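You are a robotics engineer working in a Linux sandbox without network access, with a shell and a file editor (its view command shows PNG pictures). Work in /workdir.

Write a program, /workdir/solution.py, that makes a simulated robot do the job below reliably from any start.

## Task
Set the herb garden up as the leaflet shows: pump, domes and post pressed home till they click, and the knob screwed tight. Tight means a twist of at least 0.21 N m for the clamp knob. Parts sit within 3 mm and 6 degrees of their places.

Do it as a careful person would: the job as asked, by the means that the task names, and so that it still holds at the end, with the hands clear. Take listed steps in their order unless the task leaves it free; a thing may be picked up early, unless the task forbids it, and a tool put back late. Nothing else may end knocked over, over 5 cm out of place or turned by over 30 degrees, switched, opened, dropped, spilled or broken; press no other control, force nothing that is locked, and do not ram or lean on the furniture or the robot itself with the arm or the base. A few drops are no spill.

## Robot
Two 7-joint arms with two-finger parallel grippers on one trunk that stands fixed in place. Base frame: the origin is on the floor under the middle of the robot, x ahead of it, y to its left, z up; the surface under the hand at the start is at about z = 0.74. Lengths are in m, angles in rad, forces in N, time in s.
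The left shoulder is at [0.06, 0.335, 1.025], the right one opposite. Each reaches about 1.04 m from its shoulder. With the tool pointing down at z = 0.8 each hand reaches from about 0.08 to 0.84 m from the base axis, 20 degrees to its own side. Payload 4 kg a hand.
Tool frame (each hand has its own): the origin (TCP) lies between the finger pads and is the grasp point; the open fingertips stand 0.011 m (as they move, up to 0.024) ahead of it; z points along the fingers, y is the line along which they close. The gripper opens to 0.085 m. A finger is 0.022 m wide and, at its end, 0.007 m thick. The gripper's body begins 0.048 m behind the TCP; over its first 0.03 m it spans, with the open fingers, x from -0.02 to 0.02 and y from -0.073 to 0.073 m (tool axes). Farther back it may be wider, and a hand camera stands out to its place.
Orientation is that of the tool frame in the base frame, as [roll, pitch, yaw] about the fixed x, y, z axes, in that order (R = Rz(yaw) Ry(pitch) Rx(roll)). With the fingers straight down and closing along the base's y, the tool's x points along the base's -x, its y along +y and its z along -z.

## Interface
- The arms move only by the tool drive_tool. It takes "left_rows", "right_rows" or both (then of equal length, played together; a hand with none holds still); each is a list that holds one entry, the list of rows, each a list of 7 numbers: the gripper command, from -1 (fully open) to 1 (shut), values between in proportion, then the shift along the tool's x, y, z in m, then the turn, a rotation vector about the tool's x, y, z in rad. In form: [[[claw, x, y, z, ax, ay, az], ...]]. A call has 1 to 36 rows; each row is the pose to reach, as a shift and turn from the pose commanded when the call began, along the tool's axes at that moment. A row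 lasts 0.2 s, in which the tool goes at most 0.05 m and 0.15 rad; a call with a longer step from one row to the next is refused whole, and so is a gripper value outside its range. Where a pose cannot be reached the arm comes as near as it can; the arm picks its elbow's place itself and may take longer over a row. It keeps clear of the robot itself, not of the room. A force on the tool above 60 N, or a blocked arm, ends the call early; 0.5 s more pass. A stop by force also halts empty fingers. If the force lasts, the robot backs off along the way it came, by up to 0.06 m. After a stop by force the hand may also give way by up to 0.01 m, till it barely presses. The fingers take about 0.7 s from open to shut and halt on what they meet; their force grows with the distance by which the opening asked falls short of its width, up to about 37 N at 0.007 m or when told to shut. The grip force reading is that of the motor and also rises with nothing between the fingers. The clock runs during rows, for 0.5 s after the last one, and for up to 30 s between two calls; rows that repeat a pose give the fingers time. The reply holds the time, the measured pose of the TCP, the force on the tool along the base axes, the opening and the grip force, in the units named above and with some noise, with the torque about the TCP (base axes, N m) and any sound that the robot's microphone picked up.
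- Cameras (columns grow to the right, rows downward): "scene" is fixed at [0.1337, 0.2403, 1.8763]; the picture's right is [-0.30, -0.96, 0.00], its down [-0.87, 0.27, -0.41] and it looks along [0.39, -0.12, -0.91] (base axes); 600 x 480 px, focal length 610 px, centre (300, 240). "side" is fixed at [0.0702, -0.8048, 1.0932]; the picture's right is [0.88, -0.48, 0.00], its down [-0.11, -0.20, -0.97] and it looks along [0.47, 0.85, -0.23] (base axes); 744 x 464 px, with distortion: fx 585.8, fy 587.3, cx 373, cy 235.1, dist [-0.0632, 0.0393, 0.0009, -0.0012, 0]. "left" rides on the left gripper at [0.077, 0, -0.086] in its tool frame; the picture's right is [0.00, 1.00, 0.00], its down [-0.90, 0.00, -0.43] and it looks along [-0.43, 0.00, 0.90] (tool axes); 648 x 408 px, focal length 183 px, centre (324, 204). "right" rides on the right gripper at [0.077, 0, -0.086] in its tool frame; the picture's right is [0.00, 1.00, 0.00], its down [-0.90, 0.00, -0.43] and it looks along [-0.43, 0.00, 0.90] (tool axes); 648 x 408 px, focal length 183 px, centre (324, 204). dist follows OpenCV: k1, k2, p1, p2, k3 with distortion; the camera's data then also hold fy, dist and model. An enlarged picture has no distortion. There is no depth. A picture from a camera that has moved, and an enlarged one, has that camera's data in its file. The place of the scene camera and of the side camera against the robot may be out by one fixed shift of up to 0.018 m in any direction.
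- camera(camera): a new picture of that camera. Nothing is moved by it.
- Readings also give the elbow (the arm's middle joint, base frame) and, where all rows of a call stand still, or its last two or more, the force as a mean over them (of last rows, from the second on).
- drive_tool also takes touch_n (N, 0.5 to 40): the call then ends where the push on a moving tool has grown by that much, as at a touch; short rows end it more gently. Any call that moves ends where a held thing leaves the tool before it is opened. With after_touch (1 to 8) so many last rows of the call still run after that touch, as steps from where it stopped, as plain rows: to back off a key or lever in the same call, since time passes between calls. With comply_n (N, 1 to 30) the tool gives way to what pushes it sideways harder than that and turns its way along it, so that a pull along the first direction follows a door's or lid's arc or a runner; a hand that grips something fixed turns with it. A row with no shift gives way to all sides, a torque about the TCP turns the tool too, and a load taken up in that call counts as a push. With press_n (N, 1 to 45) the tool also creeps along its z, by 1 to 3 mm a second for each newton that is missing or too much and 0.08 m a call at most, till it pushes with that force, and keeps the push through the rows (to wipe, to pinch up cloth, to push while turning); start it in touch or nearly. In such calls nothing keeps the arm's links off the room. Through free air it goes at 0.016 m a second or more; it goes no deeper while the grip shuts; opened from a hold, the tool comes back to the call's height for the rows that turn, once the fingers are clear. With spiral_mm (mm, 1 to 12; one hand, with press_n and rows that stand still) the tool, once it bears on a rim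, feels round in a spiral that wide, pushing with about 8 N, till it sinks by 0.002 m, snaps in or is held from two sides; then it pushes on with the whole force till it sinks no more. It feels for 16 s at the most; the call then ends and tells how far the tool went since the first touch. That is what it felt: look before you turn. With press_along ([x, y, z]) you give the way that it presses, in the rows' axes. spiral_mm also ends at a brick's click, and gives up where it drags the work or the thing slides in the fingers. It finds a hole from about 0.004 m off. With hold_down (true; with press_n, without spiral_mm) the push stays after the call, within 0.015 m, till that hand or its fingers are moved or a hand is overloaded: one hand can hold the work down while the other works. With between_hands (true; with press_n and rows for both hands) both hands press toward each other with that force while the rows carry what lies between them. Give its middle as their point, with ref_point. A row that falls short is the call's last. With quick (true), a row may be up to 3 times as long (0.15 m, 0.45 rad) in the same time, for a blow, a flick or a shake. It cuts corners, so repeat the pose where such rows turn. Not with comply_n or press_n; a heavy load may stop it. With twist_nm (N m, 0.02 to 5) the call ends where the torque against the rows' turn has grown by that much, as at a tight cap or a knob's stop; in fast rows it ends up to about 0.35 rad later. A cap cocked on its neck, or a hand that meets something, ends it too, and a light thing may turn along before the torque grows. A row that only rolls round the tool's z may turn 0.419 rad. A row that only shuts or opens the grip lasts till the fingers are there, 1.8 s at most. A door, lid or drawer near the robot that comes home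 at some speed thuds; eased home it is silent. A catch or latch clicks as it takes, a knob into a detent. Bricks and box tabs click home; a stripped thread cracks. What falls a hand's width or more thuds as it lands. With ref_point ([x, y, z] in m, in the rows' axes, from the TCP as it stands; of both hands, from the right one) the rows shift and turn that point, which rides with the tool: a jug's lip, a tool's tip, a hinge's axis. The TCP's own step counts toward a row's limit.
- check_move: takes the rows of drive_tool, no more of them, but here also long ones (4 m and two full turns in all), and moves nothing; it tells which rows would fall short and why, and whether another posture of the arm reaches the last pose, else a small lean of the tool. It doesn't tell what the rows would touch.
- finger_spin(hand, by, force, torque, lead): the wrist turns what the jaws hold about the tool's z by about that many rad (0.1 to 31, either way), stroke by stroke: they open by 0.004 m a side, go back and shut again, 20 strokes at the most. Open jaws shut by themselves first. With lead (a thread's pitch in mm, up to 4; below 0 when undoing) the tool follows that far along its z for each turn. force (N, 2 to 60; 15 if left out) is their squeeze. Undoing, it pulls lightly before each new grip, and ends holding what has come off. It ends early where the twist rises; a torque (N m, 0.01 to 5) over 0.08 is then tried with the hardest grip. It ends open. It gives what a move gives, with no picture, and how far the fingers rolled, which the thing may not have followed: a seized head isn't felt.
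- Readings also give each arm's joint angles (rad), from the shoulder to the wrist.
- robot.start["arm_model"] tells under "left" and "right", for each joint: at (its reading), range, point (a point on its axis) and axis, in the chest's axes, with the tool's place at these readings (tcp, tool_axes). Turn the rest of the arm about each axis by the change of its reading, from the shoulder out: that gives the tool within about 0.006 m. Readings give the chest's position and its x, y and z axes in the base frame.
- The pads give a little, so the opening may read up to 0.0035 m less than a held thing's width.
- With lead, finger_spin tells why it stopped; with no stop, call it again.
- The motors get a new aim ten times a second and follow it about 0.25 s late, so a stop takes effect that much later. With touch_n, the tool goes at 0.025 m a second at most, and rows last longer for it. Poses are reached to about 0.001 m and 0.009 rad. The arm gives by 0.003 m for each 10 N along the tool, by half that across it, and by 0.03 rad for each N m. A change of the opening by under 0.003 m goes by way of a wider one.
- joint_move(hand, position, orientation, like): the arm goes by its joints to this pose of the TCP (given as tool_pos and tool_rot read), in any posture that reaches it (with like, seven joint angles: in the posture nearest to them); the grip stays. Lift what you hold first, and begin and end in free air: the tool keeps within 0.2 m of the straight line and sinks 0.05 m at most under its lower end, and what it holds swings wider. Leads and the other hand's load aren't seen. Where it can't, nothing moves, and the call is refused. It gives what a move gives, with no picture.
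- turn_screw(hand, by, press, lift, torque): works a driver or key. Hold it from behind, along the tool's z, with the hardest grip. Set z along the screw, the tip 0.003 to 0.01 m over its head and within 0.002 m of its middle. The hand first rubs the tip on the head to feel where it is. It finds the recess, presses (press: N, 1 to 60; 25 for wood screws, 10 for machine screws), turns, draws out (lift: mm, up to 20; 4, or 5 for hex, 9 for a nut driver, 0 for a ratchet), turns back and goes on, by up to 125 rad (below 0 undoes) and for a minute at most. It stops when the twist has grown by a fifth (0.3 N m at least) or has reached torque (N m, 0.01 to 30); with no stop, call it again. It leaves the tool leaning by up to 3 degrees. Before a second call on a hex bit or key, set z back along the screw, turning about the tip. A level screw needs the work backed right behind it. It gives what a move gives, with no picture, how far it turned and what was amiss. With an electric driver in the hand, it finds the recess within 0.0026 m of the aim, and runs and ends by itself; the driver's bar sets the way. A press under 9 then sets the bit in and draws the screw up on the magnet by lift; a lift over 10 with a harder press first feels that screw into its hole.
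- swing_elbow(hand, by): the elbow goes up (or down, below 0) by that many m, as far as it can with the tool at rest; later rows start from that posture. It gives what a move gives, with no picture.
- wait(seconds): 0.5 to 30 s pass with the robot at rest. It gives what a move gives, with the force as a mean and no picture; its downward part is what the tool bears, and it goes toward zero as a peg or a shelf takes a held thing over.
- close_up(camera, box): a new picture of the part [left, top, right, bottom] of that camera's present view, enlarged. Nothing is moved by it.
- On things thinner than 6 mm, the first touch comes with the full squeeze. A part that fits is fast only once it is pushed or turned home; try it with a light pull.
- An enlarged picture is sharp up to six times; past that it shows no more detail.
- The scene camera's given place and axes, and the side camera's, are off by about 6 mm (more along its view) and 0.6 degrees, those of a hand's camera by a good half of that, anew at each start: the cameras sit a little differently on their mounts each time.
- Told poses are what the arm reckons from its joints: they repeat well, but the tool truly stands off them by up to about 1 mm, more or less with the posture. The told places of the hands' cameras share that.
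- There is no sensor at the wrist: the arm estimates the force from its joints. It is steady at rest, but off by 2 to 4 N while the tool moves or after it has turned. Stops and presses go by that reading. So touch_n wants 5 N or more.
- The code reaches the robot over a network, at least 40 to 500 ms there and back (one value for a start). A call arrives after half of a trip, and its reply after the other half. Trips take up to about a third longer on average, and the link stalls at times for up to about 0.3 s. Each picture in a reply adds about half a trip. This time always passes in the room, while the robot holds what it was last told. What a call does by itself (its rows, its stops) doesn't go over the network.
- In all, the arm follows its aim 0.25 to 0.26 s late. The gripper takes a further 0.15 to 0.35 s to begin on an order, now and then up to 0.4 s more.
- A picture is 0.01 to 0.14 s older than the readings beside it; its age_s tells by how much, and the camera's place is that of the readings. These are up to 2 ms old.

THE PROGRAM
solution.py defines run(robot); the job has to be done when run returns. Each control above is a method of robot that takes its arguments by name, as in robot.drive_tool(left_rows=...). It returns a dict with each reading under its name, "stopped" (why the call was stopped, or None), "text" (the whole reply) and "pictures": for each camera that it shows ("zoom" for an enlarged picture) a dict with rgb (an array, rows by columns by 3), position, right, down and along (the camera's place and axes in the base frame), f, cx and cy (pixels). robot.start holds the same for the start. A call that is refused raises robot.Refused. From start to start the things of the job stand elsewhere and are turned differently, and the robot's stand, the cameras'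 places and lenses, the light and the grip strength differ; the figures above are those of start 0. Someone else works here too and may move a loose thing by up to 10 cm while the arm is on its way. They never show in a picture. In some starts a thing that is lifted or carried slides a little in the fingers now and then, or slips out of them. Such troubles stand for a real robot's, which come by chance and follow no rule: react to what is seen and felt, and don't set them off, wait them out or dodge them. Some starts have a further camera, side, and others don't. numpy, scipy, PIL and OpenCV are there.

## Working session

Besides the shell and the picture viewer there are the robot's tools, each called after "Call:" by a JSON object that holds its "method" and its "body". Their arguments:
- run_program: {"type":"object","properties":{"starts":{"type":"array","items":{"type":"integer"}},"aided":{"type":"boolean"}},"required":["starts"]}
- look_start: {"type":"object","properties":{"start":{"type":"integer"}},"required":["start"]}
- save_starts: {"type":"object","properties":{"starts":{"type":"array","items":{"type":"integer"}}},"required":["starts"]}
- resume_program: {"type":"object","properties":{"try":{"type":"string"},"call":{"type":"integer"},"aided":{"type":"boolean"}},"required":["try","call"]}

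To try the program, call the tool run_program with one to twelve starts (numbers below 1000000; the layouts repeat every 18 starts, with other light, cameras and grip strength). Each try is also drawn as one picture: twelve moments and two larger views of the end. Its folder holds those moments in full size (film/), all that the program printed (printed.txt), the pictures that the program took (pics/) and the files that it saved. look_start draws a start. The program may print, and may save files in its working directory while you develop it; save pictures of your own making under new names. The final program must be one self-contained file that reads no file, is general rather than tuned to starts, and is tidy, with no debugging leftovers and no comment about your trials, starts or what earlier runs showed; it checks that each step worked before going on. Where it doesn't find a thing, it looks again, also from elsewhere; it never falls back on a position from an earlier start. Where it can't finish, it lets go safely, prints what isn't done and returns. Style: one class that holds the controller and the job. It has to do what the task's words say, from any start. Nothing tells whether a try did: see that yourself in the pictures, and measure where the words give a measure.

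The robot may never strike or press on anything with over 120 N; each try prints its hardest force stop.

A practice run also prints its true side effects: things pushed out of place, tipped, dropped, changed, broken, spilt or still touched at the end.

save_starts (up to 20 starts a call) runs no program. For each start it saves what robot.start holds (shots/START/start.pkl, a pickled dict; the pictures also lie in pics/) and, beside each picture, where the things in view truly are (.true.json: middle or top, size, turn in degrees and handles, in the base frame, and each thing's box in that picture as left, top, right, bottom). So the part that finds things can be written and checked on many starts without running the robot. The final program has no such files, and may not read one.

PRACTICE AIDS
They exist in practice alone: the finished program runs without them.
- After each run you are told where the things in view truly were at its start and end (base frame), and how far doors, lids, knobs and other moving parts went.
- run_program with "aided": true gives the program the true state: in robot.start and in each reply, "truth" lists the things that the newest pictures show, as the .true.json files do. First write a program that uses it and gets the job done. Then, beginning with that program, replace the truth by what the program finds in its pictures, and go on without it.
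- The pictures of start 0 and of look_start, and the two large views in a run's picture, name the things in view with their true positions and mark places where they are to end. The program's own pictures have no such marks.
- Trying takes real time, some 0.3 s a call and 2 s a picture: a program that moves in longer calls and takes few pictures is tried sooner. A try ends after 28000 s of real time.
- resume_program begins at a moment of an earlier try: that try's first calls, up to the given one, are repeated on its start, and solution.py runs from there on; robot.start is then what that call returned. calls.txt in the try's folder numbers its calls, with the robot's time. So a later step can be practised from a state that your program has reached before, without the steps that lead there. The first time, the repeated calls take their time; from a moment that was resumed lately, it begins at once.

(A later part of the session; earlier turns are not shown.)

```bash
cd /workdir; ls; wc -l src/*; cat build.sh; cat src/00_head.py src/10_geometry.py src/20_parts.py
```

```text
base0.py
build.sh
dev.py
devtail.py
exp1.py
exp2.py
pics
runs
shots
solution.py
src
src_ctx3
src_ctx4
src_ctx5
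start0
tools
v
   45 src/00_head.py
  183 src/10_geometry.py
  142 src/20_parts.py
  177 src/30_vision.py
  222 src/40_search.py
  186 src/45_plan.py
  731 src/50_robot.py
 1686 total
#!/bin/sh
# build.sh [dev ["_DROPS={...};_SHARE=(a,b);_SEED=n"]]
cd /workdir; cat src/*.py > solution.py; [ "$1" = dev ] && sed "s/  #CONFIG/; ${2:-pass}/" devtail.py >> solution.py; python -c "import solution" && wc -l solution.py
"""Sets up the herb garden: pump, deck, baskets, plugs, domes, post, hood and clamp knob.

Parts are found by laying their outlines on the pictures. Each one is measured again in the
fingers, together with its seat, and is lowered until it is felt, or heard, to be home.
"""
from functools import lru_cache
from itertools import product
from types import SimpleNamespace as Record

import cv2
import numpy as np
from numpy.linalg import inv, norm
from scipy import ndimage
from scipy.optimize import least_squares
from scipy.spatial import ConvexHull, KDTree
from scipy.spatial.transform import Rotation

MM = 0.001
X, Y, Z = 0, 1, 2
UP = np.array([0.0, 0.0, 1.0])
ROUND = 24                  # the symmetry that stands for a round part

TABLE = 0.74
WORK_AREA = np.array([(0.27, 1.0), (-0.55, 0.75)])      # x and y ranges in which parts are looked for
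SPARE_AREA = np.array([(0.38, 0.70), (-0.35, 0.55)])    # and those in which they may be set down

SIDES = {"left": 1, "right": -1}
SHOULDERS = {hand: np.array([0.06, 0.335 * side, 1.025]) for hand, side in SIDES.items()}
UPPER_ARM, FOREARM, WRIST_TO_TCP = 0.4208, 0.3143, 0.3095
ELBOW_UP = [0.0, 0.2, 0.0, 1.5, 0.0, 1.4, 0.0]
WIDEST = 0.085
WIDER_TO_TAKE, WIDER_TO_LEAVE = 18 * MM, 10 * MM        # the opening beyond a part's width
TILTS = np.radians([-50, -37, -25, -12, 0, 12, 25, 37, 50, 65])
HOVER = 0.075               # the height above a grasp from which the hand looks at the part
AMPLE = 0.025               # a clearance beyond which more is of no use
LONG = 0.06                 # the half length from which a part counts as long
TWIST = 0.3                 # N m on the knob, with a margin over the 0.21 that counts as tight
ASKEW = np.radians(1.4)     # the hood's turn on the post beyond which it is set square again
ARM_GIVE = np.radians(1.2)  # how much of a turn the arm and the pads take up before the hood follows
PATIENCE = 16               # the moves, failed ones included, that one step of the leaflet may take

PROFILE = 40                # samples to each side of an edge
FAINT_EDGE = 0.05           # the change of tone that counts as half an edge
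SURE, LIKELY, FOUND = 0.6, 0.52, 0.45       # the least scores of a clear, a fair and a faint sighting
STILL_THERE = 0.33                          # and that of a thing which is where it was expected


# ---------------------------------------------------------------- geometry

def changed(record, **fields):
    return Record(**{**vars(record), **fields})


def pose(position=(0, 0, 0), turn=(0, 0, 0)):
    """A 4 x 4 pose from a position and a rotation vector."""
    result = np.eye(4)
    result[:3, :3] = Rotation.from_rotvec(turn).as_matrix()
    result[:3, 3] = position
    return result


def upright(position, yaw=0.0):
    return pose(position, (0, 0, yaw))


def shifted(frame, shift):
    """The frame moved along the base axes."""
    return pose(shift) @ frame


def raised(frame, height):
    return shifted(frame, (0, 0, height))


def carry(frame, points):
    return np.asarray(points) @ frame[:3, :3].T + frame[:3, 3]


def turn_of(frame):
    return Rotation.from_matrix(frame[:3, :3]).as_rotvec()


def yaw_of(frame):
    """The heading of a frame whose y axis is about level."""
    return np.arctan2(-frame[0, 1], frame[1, 1])


def stands(frame):
    return frame[2, 2] > 0.99


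def wrap(angle):
    return (angle + np.pi) % (2 * np.pi) - np.pi


def tool_pose(position, heading, tilt=0.0, bank=0.0):
    """Fingers down, camera toward the heading; tilt swings the fingers that way, bank sideways."""
    return upright(position, heading) @ pose(turn=(np.pi + bank, 0, 0)) @ pose(turn=(0, tilt, 0))


def heading_of(tool):
    return np.arctan2(tool[0, 1], -tool[1, 1])


def over(tool, height):
    """The tool moved upward, but square to the line along which its fingers close."""
    way = UP - tool[:3, Y] * tool[2, Y]
    return shifted(tool, height * way / way[2])


def turned(frame, count):
    """A pose and its copies, turned evenly about its own z axis."""
    return np.array([frame @ upright((0, 0, 0), 2 * np.pi * k / count) for k in range(count)])


def turned_like(frame, count, model):
    """Of those copies, the one that is turned most like the model."""
    return max(turned(frame, count), key=lambda copy: np.sum(copy[:3, :3] * model[:3, :3]))


def part_way(move, share):
    return pose(move[:3, 3] * share, turn_of(move) * share)


def between(first, second, step, turn_step=0.1):
    """Poses along the straight way from one pose to another, the first left out."""
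    move = inv(first) @ second
    count = int(max(norm(move[:3, 3]) / step, norm(turn_of(move)) / turn_step)) + 1
    return [first @ part_way(move, k / count) for k in range(1, count + 1)]


def ring(radius, z, x=0.0, y=0.0, count=24):
    angles = np.arange(count) * 2 * np.pi / count
    return np.c_[x + radius * np.cos(angles), y + radius * np.sin(angles), np.full(count, z)] * MM


def rectangle(half_x, half_y, z, x=0.0, y=0.0):
    corners = ((-1, -1), (1, -1), (1, 1), (-1, 1))
    return np.array([(x + a * half_x, y + b * half_y, z) for a, b in corners]) * MM


def lathe(*profile):
    return np.vstack([ring(radius, z) for radius, z in profile])


def box(half_x, half_y, low, high, x=0.0, y=0.0, fillet=0.0):
    """The corner points of a box; a fillet rounds all of its edges."""
    core = np.vstack([rectangle(half_x - fillet, half_y - fillet, z, x, y)
                      for z in (low + fillet, high - fillet)])
    if not fillet:
        return core
    ball = np.vstack([ring(fillet * np.cos(a), fillet * np.sin(a), count=12)
                      for a in np.radians(np.arange(-90, 91, 30))])
    return (core[:, None] + ball).reshape(-1, 3)


def shape(solids, loops=(), spacing=2.0):
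    """A body of convex solids, sampled along its edges; loops are drawn on it, anticlockwise as they are seen."""
    edges, faces = [], []
    for points in solids:
        hull = ConvexHull(points)
        faces.append(np.unique(hull.equations.round(6), axis=0))
        for i, neighbours in enumerate(hull.neighbors):
            for k, j in enumerate(neighbours):
                first, second = hull.equations[i, :3], hull.equations[j, :3]
                if i < j and first @ second < 0.9999:
                    edges.append((*points[np.delete(hull.simplices[i], k)], first, second,
                                  first @ second < 0.75))
    for loop in loops:
        outward = np.cross(loop[1] - loop[0], loop[2] - loop[1])
        edges += [(a, b, outward, outward, True) for a, b in zip(loop, np.roll(loop, -1, axis=0))]
    samples = []
    for a, b, first, second, sharp in edges:
        length = norm(b - a)
        count = int(length / (spacing * MM) + 0.6)
        samples += [(*(a + (b - a) * (k + 0.5) / count), *((b - a) / length), *first, *second, sharp)
                    for k in range(count)]
    samples, corners = np.array(samples), np.vstack(solids)
    low, high = corners.min(axis=0), corners.max(axis=0)
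    body = Record(solids=solids, loops=loops, faces=faces, corners=corners,
                  middle=(low + high) / 2, half=(high - low) / 2, radius=norm(high - low) / 2,
                  points=samples[:, :3], tangents=samples[:, 3:6],
                  sides=(samples[:, 6:9], samples[:, 9:12]), sharp=samples[:, 12] > 0)
    scatter = np.random.default_rng(0).uniform(low, high, (3000, 3))
    body.inside = scatter[distance_to(body, np.eye(4), scatter) < -MM][:30]
    return body


def middle_of(thing):
    return carry(thing.frame, thing.kind.body.middle)


def joined(members):
    """One body made of several, each given with its pose."""
    return shape([carry(frame, solid) for body, frame in members for solid in body.solids],
                 [carry(frame, loop) for body, frame in members for loop in body.loops], spacing=3)


def first_hits(bodies, starts, ends):
    """The share of the way from each start to its end at which a body is met; 1 where none is."""
    starts, ends = np.broadcast_arrays(starts, ends)
    shares = np.ones(len(starts))
    for body, frame in bodies:
        points, rays = carry(inv(frame), starts), (ends - starts) @ frame[:3, :3]
        near = np.flatnonzero(norm(np.cross(body.middle - points, rays), axis=1) < body.radius * norm(rays, axis=1))
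        for faces in body.faces if len(near) else ():
            height = points[near] @ faces[:, :3].T + faces[:, 3] + 0.15 * MM
            rate = rays[near] @ faces[:, :3].T + 1e-12
            crossing = -height / rate
            enter = np.where(rate < 0, crossing, 0).max(axis=1)
            leave = np.where(rate > 0, crossing, 1).min(axis=1)
            shares[near] = np.minimum(shares[near], np.where(enter < leave, enter, 1))
    return shares


def in_sight(points, bodies, eye):
    """Which of the points can be seen from the eye, past the bodies."""
    return first_hits(bodies, points, eye) == 1


def grid(area, step, z=0.0):
    return np.array(list(product(*(np.arange(low, high, step) for low, high in area), [z]))).reshape(-1, 3)


def distance_to(body, frame, points):
    """A lower bound on each point's distance from the body; below zero inside it."""
    points = carry(inv(frame), points)
    return np.min([(points @ faces[:, :3].T + faces[:, 3]).max(axis=1) for faces in body.faces], axis=0)


# ---------------------------------------------------------------- the kit and the gripper (sizes in mm)

HOLES = (-75, 0, 75)
SOCKET = 66.1
TANK = shape([box(122, 2.25, 0, 80, y=y, fillet=1.5) for y in (-45.6, 45.6)]
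             + [box(2.3, 44.8, 0, 80, x=x, fillet=1.5) for x in (-122.7, 122.7)]
             + [box(122, 45, 0, 8), box(18.1, 18.1, 0, 80, y=SOCKET)],
             [rectangle(12.3, 12.3, 80, y=SOCKET), rectangle(19.6, 16.5, 13.3, x=-37.5)], spacing=3)
PUMP = shape([box(15.9, 13, 0, 20.2, fillet=1.5), lathe((3.7, 20.2), (3.7, 30))], spacing=0.9)
DECK = shape([box(119.2, 42, 0, 12)], [ring(21.7, 12, x) for x in HOLES], spacing=3)
BASKET = shape([lathe((15.8, 0), (21.2, 29), (21.2, 36)), lathe((26.5, 36), (26.5, 38.9)),
                lathe((21.1, 38.9), (21.1, 48), (20.1, 50))], [ring(18.1, 50)])
PLUG = shape([lathe((11.7, 0), (16.35, 26), (16.3, 57.5))])
DOME = shape([lathe((25.1, 0), (25.1, 25.7), (21.15, 35.2))])
POST = shape([box(9.7, 9.7, 0, 169.5), box(5.9, 5.9, 169.5, 189), lathe((2.9, 189), (2.9, 202.2))], spacing=1)
BLOCK = shape([box(33, 33, 0, 34, fillet=4)], [rectangle(13, 13, 34)])
HOOD = shape([box(108.5, 21.6, 0, 20, fillet=4), box(16, 31.6, 0, 20, y=50.4)],
             [rectangle(98, 3.7, 20), rectangle(6.5, 6.5, 20, y=SOCKET), rectangle(6.5, 6.5, 0, y=SOCKET)[::-1]]
             + [ring(3.1, 0, x, y, count=6)[::-1] for x, y in product(range(-90, 91, 20), (-9, 9))], spacing=3)
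KNOB = shape([lathe((13, 0), (15.05, 4), (15.05, 18), (13.05, 20))], spacing=1.5)
SHUT_FINGERS = shape([box(11, 2.475, -13.6, 20.4, y=y) for y in (-3.225, 3.225)]
                     + [np.vstack([box(7.5, 12.55, -13, 11.7), rectangle(7.5, 10.5, 16.7)])], spacing=0.5)
LEAFLET = shape([carry(pose(7 * MM * UP, (np.pi / 3, 0, 0)),
                       np.vstack([box(210, 148.5, -4, 0, y=148.5), rectangle(170, 125, -40, y=125)]))], spacing=5)
IN_BLOCK = pose(6 * MM * UP)
HANGING = pose((0, 0.6 * MM, -3 * MM), (0.052, 0, 0))      # the hood on the post, until the knob is tight


def grip_at(point, width, below, axis=None, lean=180, cost=0.0):
    """A way to hold a part: at a point, closing along one of its axes (any across it if it is round).

    The fingertips may reach so far below the point, and the fingers lean by so many degrees.
    """
    return Record(point=np.array(point) * MM, width=width * MM, below=below * MM, axis=axis,
                  lean=np.radians(lean), cost=cost)


def on_table(body, frame):
    """The pose, turned as it is, at which the body touches the table with its middle over the base's origin."""
    x, y, _ = carry(frame, body.middle)
    return shifted(frame, (-x, -y, TABLE - carry(frame, body.corners)[:, 2].min()))


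def kind_of(name, body, colour=None, symmetry=1, count=1, grips=(), rests=((0, 0),), leans=(), clicks=False):
    """A kind of thing, with the turns about x and y, in degrees, at which it may rest or lean on another."""
    rests, leans = ([on_table(body, pose(turn=np.radians([*turn, 0]))) for turn in turns] for turns in (rests, leans))
    return Record(name=name, body=body, colour=colour, symmetry=symmetry, count=count, grips=grips,
                  rests=rests, leans=leans, clicks=clicks)


PACKED_POST = kind_of("packed post", joined([(BLOCK, inv(IN_BLOCK)), (POST, np.eye(4))]), symmetry=4)
EMPTY_BLOCK = kind_of("block", BLOCK)
STANDING_LEAFLET = kind_of("leaflet", LEAFLET, "pale")
KINDS = {kind.name: kind for kind in [          # in the order in which they are looked for
    kind_of("tank", TANK, "pale",
            grips=[grip_at((0, 70, 68), 36.6, 10, X, 70, 0.5),
                   *(grip_at((x, y, 72), 4.7, 8, Y, 70) for x, y in ((0, -45.6), (-40, 45.6), (40, 45.6))),
                   *(grip_at((x, 0, 76), 4.7, 6, X, 30) for x in (-122.6, 122.6))]),
    kind_of("deck", DECK, "green", 2, leans=[(0, 9), (0, 18), (0, 27), (18, 0), (36, 0), (15, 15), (-15, 15)],
            grips=[grip_at((x, 0, 7), 34.9, 5.5, X, 8) for x in (-38, 38)]),
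    kind_of("hood", HOOD, "pale", rests=[(0, 0), (90, 0), (180, 0)],
            leans=product((-22, 0, 22), (-24, -12, 0, 12, 24)),
            grips=[grip_at((0, 37, 10), 32, 8, X, 40), grip_at((0, 58, 10), 32, 8, X, cost=8),
                   *(grip_at((x, 0, 10), 44, 8, Y, 55, abs(x) / 60) for x in (-60, -32, 32, 60))]),
    kind_of("pump", PUMP, "blue", 2, clicks=True, rests=[(0, 0), (90, 0), (0, 90), (133, 0), (0, 141)],
            grips=[grip_at((0, 0, 15), 32, 7, X), grip_at((0, 0, 12), 26, 9, Y)]),
    kind_of("knob", KNOB, "green", ROUND, rests=[(0, 0), (0, 90)], grips=[grip_at((0, 0, 11), 30.3, 8)]),
    kind_of("basket", BASKET, "dark", ROUND, 3, rests=[(0, 0), (0, 73.4), (0, 180)],
            grips=[grip_at((0, 0, 45), 41.8, 5.3), grip_at((0, 0, 37.5), 53, 25, cost=1.5)]),
    kind_of("dome", DOME, "pale", ROUND, 3, clicks=True, rests=[(0, 0), (0, 90), (0, 180)],
            grips=[grip_at((0, 0, 17), 50.6, 11)]),
    kind_of("plug", PLUG, "dark", ROUND, 3, rests=[(0, 0), (0, 90), (0, 180)],
            grips=[grip_at((0, 0, 53), 32.5, 5), grip_at((0, 0, 40), 32.5, 25, cost=1),
                   grip_at((0, 0, 28.8), 57.7, 25, Z, cost=3)]),
    kind_of("post", POST, None, 4, clicks=True, rests=[(0, 90)], leans=product([0], range(62, 119, 7)),
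            grips=[grip_at((0, 0, z), 20, 12, axis, cost=(158 - z) / 25)
                   for z, axis in product((158, 105, 60, 15), (X, Y))])]}
ELBOW_ROOM = shape([lathe((100, -50), (100, 50))], spacing=20)


def is_packed(thing):
    return thing.kind.name == "post" and stands(thing.frame) and thing.frame[2, 3] < TABLE + 0.02


def sits_at(thing, place):
    offset = turned_like(thing.frame, thing.kind.symmetry, place) - place
    return (norm(carry(offset, thing.kind.body.middle)) < 4 * MM
            and norm(carry(offset, thing.kind.body.corners), axis=1).max() < 7 * MM)


def leaflet_steps():
    """Each part's seat in the tank's axes, with the step that bears it.

    Three heights over the seat go with it: below the first a part has gone in, at the second it is
    about to meet the seat's rim, and at the third it clears all the rest.
    """
    def step(name, position, host, heights):
        home, entry, lift = np.array(heights) * MM
        return Record(kind=KINDS[name], seat=pose(np.array(position) * MM), host=host, home=home, entry=entry,
                      lift=lift, sag=HANGING if name == "hood" else np.eye(4), doubts=0)

    tank = step("tank", (0, 0, 0), None, (0, 0, 0))
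    pump = step("pump", (-37.5, 0, 8), tank, (3.7, 11, 87))
    deck = step("deck", (0, 0, 68), tank, (3, 17, 32))
    baskets = [step("basket", (x, 0, 44), deck, (4.5, 22, 66)) for x in HOLES]
    plugs = [step("plug", (x, 0, 48), basket, (4, 36, 80)) for x, basket in zip(HOLES, baskets)]
    domes = [step("dome", (x, 0, 83), basket, (5.3, 16, 55)) for x, basket in zip(HOLES, baskets)]
    post = step("post", (0, SOCKET, 45), tank, (6, 40, 93))
    hood = step("hood", (0, 0, 215), post, (4, 24, 50))
    knob = step("knob", (0, SOCKET, 241), post, (3.7, 11, 22))
    return [tank, pump, deck, *baskets, *plugs, *domes, post, hood, knob]


# Before these steps, the hand that carries that part must reach these points of the tank with upright fingers.
UPRIGHT_WORK = {"pump": ("deck", np.array([(0, 0, 125)]) * MM),
                "post": ("hood", np.array([(0, 37, 290), (0, SOCKET, 300)]) * MM)}


def fingertip(opening):
    """How far the fingertips stand ahead of the TCP, in m."""
    return np.sqrt((57 * MM) ** 2 - (opening / 2 - 6.4 * MM) ** 2) - 33 * MM


@lru_cache(maxsize=None)
def gripper(opening):
    """The fingers, their links and the palm, in the tool's axes."""
    def slab(half_x, near, far, z):
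        return rectangle(half_x, (far - near) / 2, z, y=(far + near) / 2)

    pad, tip = opening / 2 / MM, fingertip(opening) / MM
    finger = np.vstack([slab(11, pad, pad + 7, tip), slab(11, pad, pad + 13, tip - 14),
                        slab(14, pad, pad + 13, tip - 42)])
    links = np.vstack([slab(14, pad, pad + 32, tip - 42), slab(20, 8, 73, -80)])
    return shape([finger, finger * (1, -1, 1), links, links * (1, -1, 1), box(20, 25, -80, -48)], spacing=8)


HAND_BALLS = np.array([(80, 0, -98, 28), (50, 0, -125, 20), (0, 0, -105, 40)]      # x, y, z, radius
                      + [(0, 0, z, 50) for z in range(-350, -140, 40)]) * MM
HAND_CAMERA = pose((0.0767, 0, -0.0865), (-0.3485, -0.3485, 1.5423))
KNUCKLES = shape([box(13.5, 15, -40, -16)])
```

```bash
cd /workdir; cat src/30_vision.py
```

```text
# ---------------------------------------------------------------- pictures

def make_view(picture, mount=np.eye(4)):
    """A picture with its camera's pose (x right, y down, z along), corrected by the mount."""
    frame = np.eye(4)
    axes = np.array([picture["right"], picture["down"], picture["along"]]).T
    frame[:3, :3] = Rotation.from_matrix(axes).as_matrix()
    frame[:3, 3] = picture["position"]
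    frame = frame @ mount
    rgb = cv2.GaussianBlur(np.asarray(picture["rgb"], np.float32), (0, 0), 0.8)
    tones = tones_of(rgb)
    tones[..., 0] -= np.percentile(tones[::4, ::4, 0], 80)
    return Record(frame=frame, eye=frame[:3, 3], f=picture["f"], rgb=rgb, tones=tones, covers=[],
                  centre=np.array([picture["cx"], picture["cy"]]) - 0.5)


def covered(views, bodies):
    """The same views with further bodies that hide what is behind them."""
    return [changed(view, covers=view.covers + bodies) for view in views]


def tones_of(rgb):
    """Brightness and two colour differences, on a scale that makes little of shadows."""
    red, green, blue = np.moveaxis(np.log(rgb + 40), -1, 0)
    return np.stack([(red + green + blue) / 3, 2 * (red - green), 2 * (green - blue)], axis=-1)


def project(view, points):
    local = (np.asarray(points) - view.eye) @ view.frame[:3, :3]
    return view.centre + view.f * local[..., :2] / np.maximum(local[..., 2:], 1e-3)


def in_picture(view, pixels, margin=2):
    size = np.array(view.rgb.shape[1::-1])
    return np.all((pixels >= margin) & (pixels <= size - 1 - margin), axis=-1)


def sample(image, pixels):
    pixels = np.clip(pixels, -1e4, 1e4).astype(np.float32)
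    return cv2.remap(image, pixels[..., 0], pixels[..., 1], cv2.INTER_LINEAR, borderMode=cv2.BORDER_REPLICATE)


def visible_edges(view, body, frame, most=1500):
    """The points and tangents, in the body's axes, of its edges that the view should show."""
    to_eye = carry(inv(frame), view.eye) - body.points
    first, second = (np.sum(side * to_eye, axis=1) > 0 for side in body.sides)
    index = np.flatnonzero((first != second) | (body.sharp & first))
    index = index[::len(index) // most + 1]
    index = index[in_picture(view, project(view, carry(frame, body.points[index])))]
    spans = norm(np.cross(body.tangents[index], to_eye[index]), axis=1) / np.sum(to_eye[index] ** 2, axis=1)
    shares = np.minimum(4 * spans / spans.max(initial=1e-9), 1)     # a foreshortened edge gets fewer points
    index = index[np.diff(np.floor(np.cumsum(shares) + 0.5), prepend=0) > 0]
    index = index[in_sight(carry(frame, body.points[index]), [(body, frame)] + view.covers, view.eye)]
    return body.points[index], body.tangents[index]


def edge_profiles(view, body, frame, pivot, reach):
    """Edge strength across each visible edge point, and how six small moves of the pivot shift it.

    Offsets count in PROFILE steps to either side, which together span the reach at the body.
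    """
    points, tangents = visible_edges(view, body, frame)
    if not len(points):
        return np.zeros((0, 2 * PROFILE + 1)), np.zeros((0, 6))
    world = carry(frame, points)
    pixels = project(view, world)
    along = project(view, carry(frame, points + 1e-4 * tangents)) - pixels
    along /= norm(along, axis=1, keepdims=True) + 1e-12
    across = along[:, ::-1] * (1, -1)
    step = reach / PROFILE * view.f / np.median((world - view.eye) @ view.frame[:3, 2])
    rates = np.empty((len(points), 6))
    for k, nudge in enumerate(np.eye(6) * 1e-5):
        moved = carry(pivot @ pose(nudge[:3], nudge[3:]) @ inv(pivot), world)
        rates[:, k] = np.sum((project(view, moved) - pixels) * across, axis=1) / (1e-5 * step)
    lines = pixels[:, None] + across[:, None] * (np.arange(-PROFILE, PROFILE + 1) * step)[:, None]
    colours = np.mean([sample(view.rgb, lines + along[:, None] * k) for k in (-3, -1.5, 0, 1.5, 3)], axis=0)
    blur = max(0.7 / step, 0.8)
    level = ndimage.gaussian_filter1d(colours, 4 * blur, axis=1, mode="nearest")
    slope = ndimage.gaussian_filter1d(colours, blur, axis=1, order=1, mode="nearest")
    jump = slope * 2.5 * np.hypot(blur, 1.1 / step)
    return norm(tones_of(level + 0.01 * jump) - tones_of(level), axis=-1) * 100, rates


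def ridges(strength):
    """Marks each profile's peaks with a weight that levels off for strong edges."""
    peak = strength >= ndimage.maximum_filter1d(strength, 3, axis=1)
    peak[:, [0, -1]] = False
    return peak * strength ** 2 / (strength ** 2 + FAINT_EDGE ** 2) * (0.75 + 0.25 * np.tanh(2 * strength))


def search_move(strength, rates, spread):
    """The small move, within about the spread, that lays most edge points on edges."""
    random = np.random.default_rng(0)
    marks, rows = ridges(strength), np.arange(len(rates))
    moves = np.vstack([np.zeros(6), random.uniform(-1, 1, (1500, 6)) * spread])
    for width, scatter in ((3.5, 0.2), (2.2, 0.1), (1.5, 0.04), (1.2, 0.0)):
        kernel = -0.5 * (np.arange(-9, 10)[None] / width) ** 2
        field = np.exp(ndimage.grey_dilation(np.log(marks + 1e-6), structure=kernel))
        offsets = np.clip(np.rint(moves @ rates.T).astype(int) + PROFILE, 0, 2 * PROFILE)
        scores = field[rows, offsets].mean(axis=1) - 0.01 * np.sum((moves / (spread + 1e-9)) ** 2, axis=1)
        best = moves[np.argsort(-scores)[:25]]
        moves = np.vstack([best, np.repeat(best, 24, axis=0) + random.normal(size=(600, 6)) * spread * scatter])
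    return best[0]


def nearest_edges(strength, expected, width):
    """For each profile, the place and the weight of the best edge near the expected offset."""
    offsets, rows = np.arange(-PROFILE, PROFILE + 1), np.arange(len(strength))
    merit = ridges(strength) * np.exp(-0.5 * ((offsets - expected[:, None]) / width) ** 2)
    index = np.clip(merit.argmax(axis=1), 1, 2 * PROFILE - 1)
    before, at, after = (strength[rows, index + k] for k in (-1, 0, 1))
    fraction = np.clip(0.5 * (before - after) / (before - 2 * at + after - 1e-9), -0.5, 0.5)
    return offsets[index] + fraction, merit[rows, index]


def fit(views, body, frame, spread, pivot=None, tolerance=0.5 * MM):
    """Lays the body's edges on those of the views; gives its pose and the share of edges found.

    The spread bounds the search: three shifts and three turns in the pivot's axes.
    """
    spread = np.array(spread, float)
    pivot = frame if pivot is None else pivot
    arms = np.abs(carry(inv(pivot) @ frame, body.corners)).max(axis=0)
    extent = spread[:3].max() + max(spread[3 + k] * np.delete(arms, k).max() for k in range(3))
    scale = 1.0
    while True:
        reach = max(1.2 * extent * scale, 8 * tolerance)
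        found = [edge_profiles(view, body, frame, pivot, reach) for view in views]
        strength, rates = (np.vstack(part) for part in zip(*found))
        if len(rates) < 8:
            return frame, 0.0
        move = search_move(strength, rates, spread * scale)
        width = max(tolerance / reach * PROFILE, 1.5)
        for _ in range(5):
            offsets, weights = nearest_edges(strength, rates @ move, width)
            scaled = rates * spread / width
            move = spread * np.linalg.solve((scaled.T * weights) @ scaled + 4 * np.eye(6),
                                            (scaled.T * weights) @ offsets / width)
        change = pivot @ pose(move[:3], move[3:]) @ inv(pivot)
        frame, pivot = change @ frame, change @ pivot
        if reach <= 8 * tolerance:
            return frame, float(weights.mean())
        scale *= 0.3


def fit_freely(view, body, frame, pixels):
    """As fit, to within so many pixels, in the view of a camera that may sit askew on its mount."""
    distance, pivot = norm(frame[:3, 3] - view.eye), pose(frame[:3, 3], turn_of(view.frame))
    spread = (0.012, 0.012, 0.035 * distance, 0.015, 0.015, 0.015)
    return fit([view], body, frame, spread, pivot, pixels * distance / view.f)


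def solve_mount(sighting, true_pose, others=(), landmark=np.eye(4)):
    """The error of a camera's mount, the landmark's pose and the bearing error that remains.

    A sighting is (view, body, pose as seen). The first is of a body whose true pose is known; the
    others are of the landmark, whose place on the table is known only roughly and is solved for as well.
    """
    def bearings(camera, frame, points):
        points = carry(inv(camera) @ frame, points)
        return points / norm(points, axis=1, keepdims=True)

    def poses(x):
        return pose(x[:3], x[3:6]), landmark @ upright((*x[6:8], 0), x[8])

    def misfits(x):
        mount, place = poses(x)
        errors = [bearings(view.frame, seen, points) - bearings(view.frame @ mount, true, points)
                  for (view, _, seen), true, points in zip(sightings, [true_pose] + [place] * len(others), outlines)]
        return np.concatenate([error.ravel() / len(error) ** 0.5 for error in errors] + [0.02 * x])

    sightings = [sighting, *others]
    outlines = [visible_edges(view, body, seen, most=200)[0] for view, body, seen in sightings]
    result = least_squares(misfits, np.zeros(9), x_scale=0.01)
    return (*poses(result.x), norm(result.fun[:-9]) / len(sightings) ** 0.5)
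```

```bash
cd /workdir; cat src/40_search.py src/45_plan.py
```

```text
# ---------------------------------------------------------------- finding parts

def colour_match(tones, colour):
    """From 0 to 1: how well tones go with a colour, under any likely light."""
    def ramp(values, none, full):
        return np.clip((values - none) / (full - none), 0, 1)

    brightness, reddish, yellowish = np.moveaxis(tones, -1, 0)
    if colour == "green":
        return ramp(reddish, 0.0, -0.2) * ramp(yellowish, 0.0, 0.1)
    if colour == "blue":
        return ramp(yellowish, 0.0, -0.15) * ramp(reddish + yellowish, 0.0, -0.15)
    if colour == "dark":
        return (ramp(brightness, -0.25, -0.45) * ramp(reddish + yellowish, 1.25, 0.95)
                * ramp(np.minimum(reddish, yellowish), -0.35, -0.2))
    if colour == "pale":
        return ramp(brightness, -0.9, -0.6) * ramp(np.abs(reddish) + np.abs(yellowish), 0.75, 0.5)
    return np.ones_like(brightness)


def colour_share(views, kind, frame):
    """How much of a part at that pose has its colour, and how much of it is in sight at all."""
    points, matches = carry(frame, kind.body.inside), []
    for view in views:
        pixels = project(view, points)
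        seen = in_picture(view, pixels) & in_sight(points, view.covers, view.eye)
        matches += list(colour_match(sample(view.tones, pixels[None])[0, seen], kind.colour))
    return sum(matches) / max(len(matches), 1), len(matches) / len(points) / len(views)


def free_depths(view):
    """For each pixel, how far the view reaches before one of its covers ends it."""
    height, width = view.rgb.shape[:2]
    pixels = np.stack(np.meshgrid(np.arange(1.5, width, 4), np.arange(1.5, height, 4)), axis=-1)
    rays = np.dstack([(pixels - view.centre) / view.f, np.ones(pixels.shape[:2])])
    depths = 2 * first_hits(view.covers, view.eye, carry(view.frame, 2 * rays.reshape(-1, 3)))
    depths = cv2.erode(np.float32(depths.reshape(pixels.shape[:2])), np.ones((3, 3)), borderValue=-1)
    return cv2.resize(depths + 0.015, (width, height), interpolation=cv2.INTER_NEAREST)


def edge_pixels(view, body, frame):
    return np.rint(project(view, carry(frame, visible_edges(view, body, frame)[0]))).astype(int)


def explained_edges(view):
    """1 along the edges of the view's covers, which speak for no other part, else 0."""
    explained = np.zeros(view.rgb.shape[:2], np.float32)
    for body, frame in view.covers:
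        for pixel in edge_pixels(view, body, frame):
            cv2.circle(explained, pixel.tolist(), 3, 1, -1)
    return explained


def edge_fields(view, reach):
    """For eight directions: how clear an unexplained edge across it lies within reach of each pixel."""
    right, down = (cv2.Sobel(view.tones, cv2.CV_32F, k, 1 - k, scale=0.4) for k in (1, 0))
    xx, yy, xy = (np.sum(a * b, axis=-1) for a, b in ((right, right), (down, down), (right, down)))
    marks = (xx + yy) / (xx + yy + 4 * FAINT_EDGE ** 2 + 6 * np.median(xx + yy))
    marks *= 1 - cv2.dilate(view.explained, np.ones((3, 3)))
    angles = np.arctan2(2 * xy, xx - yy)
    disc = cv2.getStructuringElement(cv2.MORPH_ELLIPSE, (2 * int(0.7 * reach) + 1,) * 2)
    fields = [cv2.dilate(marks * np.maximum(np.cos(angles - k * np.pi / 4), 0) ** 2, disc) for k in range(8)]
    fields = np.array([cv2.GaussianBlur(field, (0, 0), 0.4 * reach) for field in fields])
    return fields - 0.5 * fields.mean(axis=0)


def chart_of(view, kind, spots, step):
    """A view made ready for trying a kind of part at many spots: its covers give way to a map of depths."""
    distance = norm(spots.mean(axis=0) + TABLE * UP - view.eye)
    return changed(view, covers=[], depths=free_depths(view), cell=0.2 * distance,
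                   tint=colour_match(view.tones, kind.colour),
                   fields=edge_fields(view, max(0.6 * step * view.f / distance, 1.5)))


def chart_points(chart, spots, points):
    """For each spot and each point shifted by it: its pixel's flat index, whether it shows, and its ray's slopes."""
    height, width = chart.depths.shape
    first, second = (np.float32(part @ chart.frame[:3, :3]).T for part in (spots - chart.eye, points))
    x, y, z = first[:, :, None] + second[:, None, :]
    z = np.maximum(z, np.float32(MM))
    slopes = x / z, y / z
    columns, rows = (np.clip(slope * np.float32(chart.f) + np.float32(centre + 0.5), 0, size - 1).astype(np.int32)
                     for slope, centre, size in zip(slopes, chart.centre, (width, height)))
    pixels = rows * width + columns
    return pixels, z < chart.depths.take(pixels), slopes


def coloured_spots(charts, points, spots, needed):
    """The spots by which the points can be shifted so that enough of them show, with the right colour."""
    matched = seen = np.zeros(len(spots))
    for chart in charts:
        pixels, shown, _ = chart_points(chart, spots, points)
        matched, seen = matched + (chart.tint.take(pixels) * shown).mean(axis=1), seen + shown.mean(axis=1)
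    return spots[(seen >= needed * len(charts)) & (matched > (needed + 0.2) * seen)]


def outline_scores(charts, body, frame, spots):
    """How well the body's outline meets edges when it is shifted to each of the spots."""
    met, seen = np.zeros((2, len(spots)))
    for chart in charts:
        cells = np.floor(spots[:, :2] / chart.cell) @ (1, 1000)
        for members in (cells == k for k in np.unique(cells)):
            points, tangents = visible_edges(chart, body, shifted(frame, spots[members].mean(axis=0)), most=120)
            if len(points) >= 10:
                pixels, shown, slopes = chart_points(chart, spots[members], carry(frame, points))
                x, y, z = np.float32(tangents @ frame[:3, :3].T @ chart.frame[:3, :3]).T
                angles = np.arctan2(x - z * slopes[0], z * slopes[1] - y)
                directions = np.rint(angles * np.float32(8 / np.pi)).astype(np.int32) & 7
                met[members] += np.mean(chart.fields.take(directions * chart.depths.size + pixels) * shown, axis=1)
                seen[members] += shown.mean(axis=1)
    return met / np.maximum(seen, 0.7 * len(charts))


def grid_step(kind):
    return max(5 * MM, kind.body.radius / 14)


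def turned_copies(kind, rest):
    """The resting pose at enough headings to meet any of them within a step of the grid."""
    if kind.name == "leaflet":      # it faces the robot
        return [upright((0, 0, 0), yaw) @ rest for yaw in np.radians(np.arange(-120, -59, 5))]
    symmetry = kind.symmetry if abs(rest[2, 2]) > 0.99 else 1
    radius = norm(carry(rest, kind.body.corners)[:, :2], axis=1).max()
    count = 1 if symmetry == ROUND else int(2 * np.pi / symmetry * radius / (1.5 * grid_step(kind))) + 1
    return [upright((0, 0, 0), 2 * np.pi * k / (count * symmetry)) @ rest for k in range(count)]


def area_round(middle, reach):
    return np.clip(np.add.outer(middle[:2], (-reach, reach)), WORK_AREA[:, :1], WORK_AREA[:, 1:])


def spaced_best(places, scores, count, gap):
    """The indices of the highest scores, leaving out places beside a better one."""
    scores, best = np.array(scores), []
    while len(best) < count and scores.max(initial=0) > 0.05:
        best.append(scores.argmax())
        scores[norm(places - places[best[-1]], axis=1) < gap] = 0
    return best


def clashes(body, frame, others):
    """Whether the body would reach well into one of the others."""
    inside = carry(frame, body.inside)
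    return any(np.mean(distance_to(*other, inside) < -2 * MM) > 0.15 for other in others)


def candidates(views, kind, area, count, fallen):
    """Rough poses, well apart and the likeliest first, of such a part within the area.

    It stands on the table; if it may have fallen, it rests in any way on whatever is beneath it.
    """
    step = grid_step(kind)
    spots = grid(area, step)
    spots[:, 2] = 0.13 * (1 - first_hits(views[0].covers, spots + (TABLE + 0.13) * UP, spots + TABLE * UP))
    bridged = np.c_[spots[:, :2], [spots[near, 2].max() for near in
                                   KDTree(spots[:, :2]).query_ball_point(spots[:, :2], 0.4 * kind.body.radius)]]
    spots = np.unique(np.vstack([spots * (1, 1, 0), spots, bridged]), axis=0) if fallen else spots[spots[:, 2] < MM]
    middles = spots + carry(kind.rests[0], kind.body.middle)
    spots = spots[np.all([in_picture(view, project(view, middles)) for view in views], axis=0)]
    if not len(spots):
        return []
    charts, frames, scores = [chart_of(view, kind, spots, step) for view in views], [], []
    for rest in [rest for rest in kind.rests if fallen or stands(rest)] + (kind.leans if len(views) > 1 else []):
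        for frame in turned_copies(kind, rest):
            inside = carry(frame, kind.body.inside)
            left = coloured_spots(charts, inside, coloured_spots(charts, inside[:4], spots, 0.2), 0.35)
            outlines = outline_scores(charts, kind.body, frame, left)
            for i in spaced_best(left, outlines, count, 2 * step):
                frames.append(shifted(frame, left[i]))
                scores.append(outlines[i])
    places = np.array([[*carry(frame, kind.body.middle), *3 * step * frame[:3, 2]] for frame in frames])
    frames = [frames[i] for i in spaced_best(places, scores, 4 * count, 3 * step)]
    return [frame for frame in frames if not clashes(kind.body, frame, views[0].covers)][:count]


def settle(views, kind, frame, reach, expected=False, loose=False):
    """Fits a part by sliding and turning it a little where it rests, or in any way if it is loose.

    Gives its pose and a score up to 1. A part that is expected there may be half hidden, or pale with glare.
    """
    turn = min(reach / kind.body.radius, 0.35)
    spin = 0 if kind.symmetry == ROUND and (loose or abs(frame[2, 2]) > 0.99) else turn
    pivot, spread = upright(carry(frame, kind.body.middle)), (reach, reach, 0, 0, 0, spin)
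    if loose:
        spin = min(spin * kind.body.radius / norm(kind.body.half[:2]), 0.6)
        pivot, spread = frame @ pose(kind.body.middle), (reach, reach, reach, turn, turn, spin)
    tolerance = max(0.5 * MM, *(1.2 * norm(frame[:3, 3] - view.eye) / view.f for view in views))
    frame, score = fit(views, kind.body, frame, spread, pivot, tolerance)
    share, seen = colour_share(views, kind, frame)
    if expected:
        return frame, score * np.clip(share / 0.7, 0.6 * (score > SURE), 1)
    return frame, score * min(share / 0.7, 1) * min(seen / 0.5, 1)


def search(views, kind, area, count=1, fallen=False, seats=()):
    """The likeliest poses of such parts, on one of the seats or else clear of the covers, with their scores."""
    def rated(frame, score):
        marks = [view.explained[y, x] for view in views for x, y in edge_pixels(view, kind.body, frame)]
        return frame, score - max(sum(marks) / max(len(marks), 1) - 0.08, 0)

    views = [changed(view, explained=explained_edges(view)) for view in views]
    hits, reach = [], 1.5 * grid_step(kind)
    for frame in candidates(views, kind, area, 2 * count + (10 if fallen else 4), fallen):
        hits.append(rated(*settle(views, kind, frame, reach)))
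        if fallen and len(views) > 1:
            frame, score = settle(views, kind, frame, reach + 4 * MM, loose=True)
            hits.append(rated(frame, score - 0.06))     # a freer fit has to be clearly the better one
    found, taken = [], list(views[0].covers)
    for frame, score in best_first(hits):
        if not clashes(kind.body, frame, taken):
            found.append((frame, score))
            taken.append((kind.body, frame))
    for seat in seats:      # there its edges run close to those of the seat
        frame, score = settle(views, kind, seat, reach, expected=True, loose=True)
        found.append(rated(frame, score + 0.13))
    return best_first(found)[:count]


def best_first(hits):
    return sorted(hits, key=lambda hit: -hit[1])


# ---------------------------------------------------------------- planning

def excess(values, easy, limit):
    """A cost that is 0 up to the easy value, 1 at the limit and infinite beyond it."""
    share = np.maximum((values - easy) / (limit - easy), 0)
    return np.where(share > 1, np.inf, share ** 2)


def strain(hand, tools):
    """How hard each tool pose is for the arm with its elbow up; infinite where it is out of reach."""
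    tools = np.reshape(tools, (-1, 4, 4))
    wrist = tools[:, :3, 3] - WRIST_TO_TCP * tools[:, :3, 2]
    arm, to_other_arm = wrist - SHOULDERS[hand], norm(wrist[:, :2] - SHOULDERS[hand][:2] * (1, -1), axis=1)
    length, azimuth = norm(arm, axis=1), np.arctan2(arm[:, 1], arm[:, 0])
    droop = np.arccos(np.clip((FOREARM ** 2 + length ** 2 - UPPER_ARM ** 2) / (2 * FOREARM * length), -1, 1))
    slope = np.arcsin(arm[:, 2] / length) - droop
    forearm = Rotation.from_euler("yz", np.c_[-slope, azimuth]).as_matrix()      # its x runs along the forearm
    axes = forearm.transpose(0, 2, 1) @ tools[:, :3, :3]
    bend = np.arccos(np.clip(axes[:, X, Z], -1, 1))
    twist, roll = np.abs([np.arctan2(axes[:, Y, Z], -axes[:, Z, Z]), np.arctan2(axes[:, X, Y], axes[:, X, X])])
    return (2 * excess(length, 0.67, 0.727) + excess(length, 0.34, 0.27)
            + excess(twist, 1.4, 2.2) + excess(bend, 1.7, 1.95) + excess(bend, 0.5, 0.2) + excess(roll, 0.8, 2.4)
            + excess(to_other_arm, 0.4, 0.28) + excess(wrist[:, 0], 0.2, 0.12))


def hand_balls(opening, load=None):
    """The hand, and the part that it holds, as balls (x, y, z, radius) in the tool's axes."""
    points = [gripper(opening).corners, gripper(opening).points]
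    if load:
        outline = load.part.kind.body.points
        points.append(carry(load.hold, outline[::len(outline) // 150 + 1]))
    return np.vstack([np.pad(np.vstack(points), ((0, 0), (0, 1))), HAND_BALLS])


def clearances(balls, tools, obstacles):
    """For each tool pose, the balls' clearance from the table and then from each obstacle."""
    tools = np.reshape(tools, (-1, 4, 4))
    centres = balls[:, :3] @ tools[:, :3, :3].transpose(0, 2, 1) + tools[:, None, :3, 3]
    radii = np.broadcast_to(balls[:, 3], centres.shape[:2])
    result = [np.minimum((centres[..., 2] - radii).min(axis=1) - TABLE, AMPLE)]
    for body, frame in obstacles:
        near = np.abs(carry(inv(frame), centres) - body.middle) - body.half < (radii + AMPLE)[..., None]
        near = near.all(axis=-1)
        gaps = np.full(near.shape, AMPLE)
        if near.any():
            gaps[near] = distance_to(body, frame, centres[near]) - radii[near]
        result.append(gaps.min(axis=1, initial=AMPLE))
    return np.array(result).T


def effort(hand, tools, opening, obstacles, lift):
    """The cost of working at each tool pose and of coming down to it from the height of lift."""
    costs = (strain(hand, tools) + strain(hand, raised(tools, lift))) / 2
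    able = np.isfinite(costs)
    gaps = clearances(hand_balls(opening), tools[able], obstacles)
    costs[able] += np.where(gaps[:, 0] < MM, np.inf, 2 * excess(gaps[:, 1:], 12 * MM, 0.5 * MM).sum(axis=1))
    return costs


def closing_ways(frame, grip):
    """The lines along which the fingers may close for that grip, each with the pose that the part then takes.

    A lying part can be taken aslant: it rolls into line with the pads.
    """
    if abs(frame[2, 2]) > 0.9:
        ways = [(frame, copy[:3, grip.axis or X]) for copy in turned(frame, ROUND if grip.axis is None else 2)]
    else:
        level = np.cross(UP, frame[:3, 2]) / norm(frame[:2, 2]) @ frame[:3, :3]
        axis = level if grip.axis is None else np.eye(3)[grip.axis]
        rolled = [frame @ pose(turn=(0, 0, roll)) for roll in np.radians([0, -12, 12, -24, 24])]
        ways = [(copy, sign * copy[:3, :3] @ axis) for copy, sign in product(rolled, (1, -1))]
    return [(copy, line) for copy, line in ways if abs(line[2]) < 0.6]


def grasps(part, grip):
    """The ways to take a part by that grip, each with a cost that grows as the pads' hold gets slighter."""
    floor = carry(part.frame, part.kind.body.corners)[:, 2].min() + 1.5 * MM
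    tips = np.vstack([gripper(grip.width + extra).corners for extra in (0, WIDER_TO_LEAVE)])
    balls = hand_balls(grip.width + WIDER_TO_LEAVE)
    palm, fallen, found = balls[balls[:, 2] < -0.04], not stands(part.frame), []
    for (frame, (x, y, z)), tilt in product(closing_ways(part.frame, grip), TILTS):
        tool = tool_pose(carry(frame, grip.point), np.arctan2(x, -y), tilt, -np.arcsin(z))
        sine, _, cosine = tool[:3, :3].T @ frame[:3, 2] * (1, 1, -1)
        lean = np.arccos(np.clip(cosine, -1, 1))
        aside, depth = 0, 10 * MM
        if cosine > 0.3:
            aside = np.clip(11 * MM - (grip.below - 4 * MM * cosine) / (abs(sine) + 1e-6), 0, 6 * MM)
            depth = np.clip((grip.below - (11 * MM - aside) * abs(sine)) / cosine, 2 * MM, 14 * MM)
        tool = tool @ pose((aside * np.sign(sine), 0, depth - fingertip(grip.width)))
        too_low = max(floor - carry(tool, tips)[:, 2].min(), 0)
        tool = over(tool, too_low)
        if lean <= grip.lean and clearances(palm, tool, [(part.kind.body, frame)])[0, 1] > 2 * MM:
            end_on = norm((inv(frame) @ tool @ HAND_CAMERA)[:2, 3]) < 15 * MM      # the camera can't see its foot
            cost = (grip.cost + 25 * z ** 2 + 100 * too_low + (lean ** 2 + 1.5 * fallen) * 24 * MM / grip.below
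                    + 40 * end_on * grip.point[2] ** 2)
            found.append(Record(part=part, grip=grip, grasp=inv(part.frame) @ tool, hold=inv(tool) @ frame, cost=cost))
    return found


def best_transfer(part, targets, obstacles, lift, surcharges=0.0):
    """The cheapest hand, grasp and target with which to bring a part to one of the target poses."""
    options, best = [], None
    for grip in part.kind.grips:
        ways = grasps(part, grip)
        tools = np.reshape([part.frame @ way.grasp for way in ways], (-1, 4, 4))
        openings = grip.width + np.array([WIDER_TO_TAKE, WIDER_TO_LEAVE])
        for hand in SIDES:
            costs = np.transpose([effort(hand, tools, opening, obstacles, HOVER) for opening in openings]) + (0, 2)
            options += [changed(way, hand=hand, opening=openings[pair.argmin()], cost=way.cost + pair.min())
                        for way, pair in zip(ways, costs) if np.isfinite(pair.min())]
    for option in sorted(options, key=lambda option: option.cost):
        if best and option.cost + np.min(surcharges) >= best.cost:
            break
        tools, opening = targets @ inv(option.hold), option.grip.width + WIDER_TO_LEAVE
        costs = option.cost + surcharges + effort(option.hand, tools, opening, obstacles, lift)
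        if costs.min() < (best.cost if best else np.inf):
            start, goal = raised(part.frame @ option.grasp, HOVER), raised(tools[costs.argmin()], lift)
            if route(option.hand, start, goal, hand_balls(option.grip.width, option), obstacles, 0.04):
                best = changed(option, target=targets[costs.argmin()], cost=costs.min())
    return best


def spare_places(part, rest, obstacles):
    """Poses in which a part can rest on the table with room all round, each with a surcharge.

    They are best within reach of both arms and near the part; if it is to lie, with its top away from the robot.
    """
    spots = grid(SPARE_AREA, 0.03)
    places = np.vstack([turned(pose(spot), 12) @ rest for spot in spots])
    outline = part.kind.body.points
    balls = np.pad(outline[::len(outline) // 80 + 1], ((0, 0), (0, 1)), constant_values=0.015)
    room = clearances(balls, places, obstacles)[:, 1:].min(axis=1, initial=AMPLE)
    reach = np.max([norm((spots - shoulder)[:, :2], axis=1) for shoulder in SHOULDERS.values()], axis=0)
    crowding = sum(np.maximum(0.13 - distance_to(*other, spots + TABLE * UP), 0) for other in obstacles)
    way = norm((spots - part.frame[:3, 3])[:, :2], axis=1)
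    surcharges = (np.repeat(20 * np.maximum(reach - 0.6, 0) + 8 * crowding + way, 12)
                  + 2 * excess(room, AMPLE, 0) + 3 * (norm(rest[:2, 2]) - places[:, 0, 2]))
    ranks = np.arange(1, 30) ** 2 // 4      # for each heading, many of the best spots and a few of the others
    best = (12 * np.argsort(surcharges.reshape(-1, 12), axis=0)[ranks] + np.arange(12)).ravel()
    best = best[np.isfinite(surcharges[best])]
    if not len(best):
        raise RuntimeError(f"there is no room to set the {part.kind.name} down")
    return places[best], surcharges[best]


def route(hand, start, goal, balls, obstacles, step):
    """Tool poses from start to goal, round the shoulder and over the obstacles; None if there is no way."""
    shoulder = SHOULDERS[hand] * (1, 1, 0)

    def encode(tool):
        x, y, z = tool[:3, 3] - shoulder
        azimuth, heading = np.arctan2(y, x), heading_of(tool)
        lean = turn_of(tool @ inv(tool_pose((0, 0, 0), heading)))
        return np.array([np.hypot(x, y), azimuth, z, wrap(heading - azimuth), *lean])

    def decode(state):
        radius, azimuth, z, heading = state[:4]
        position = shoulder + (radius * np.cos(azimuth), radius * np.sin(azimuth), z)
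        return pose(position, state[4:]) @ tool_pose((0, 0, 0), azimuth + heading)

    def aloft(state, height, lean):
        state = np.r_[state[:2], max(height, state[2]), state[3], lean * state[4:]]
        while state[0] > 0.45 and np.isinf(strain(hand, decode(state))[0]):
            state[0] -= 0.01
        return state

    def leg(first, second):
        turn = abs(second[1] + second[3] - first[1] - first[3]) + norm(second[4:] - first[4:])
        length = norm((second - first)[:3] * (1, max(first[0], second[0]), 1))
        count = int(max(length / step, turn / 0.13) + 0.999)
        return [decode(first + (second - first) * k / count) for k in range(1, count + 1)]

    first, last = encode(start), encode(goal)
    wanted = 0.8 * clearances(balls, [start, goal], obstacles).min(axis=0)
    best, least_lack = None, 10 * MM
    for height, lean in product(np.arange(max(first[2], last[2]), 1.3, 0.03), (1, 0)):
        states = [first, aloft(first, height, lean), aloft(last, height, lean), last]
        tools = [tool for pair in zip(states, states[1:]) for tool in leg(*pair)] + [goal]
        lack = np.max(wanted - clearances(balls, tools, obstacles).min(axis=0))
        if lack < least_lack and np.isfinite(strain(hand, tools[2:])).all():
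            best, least_lack = tools, lack
            if lack <= MM:
                break
    return best
```

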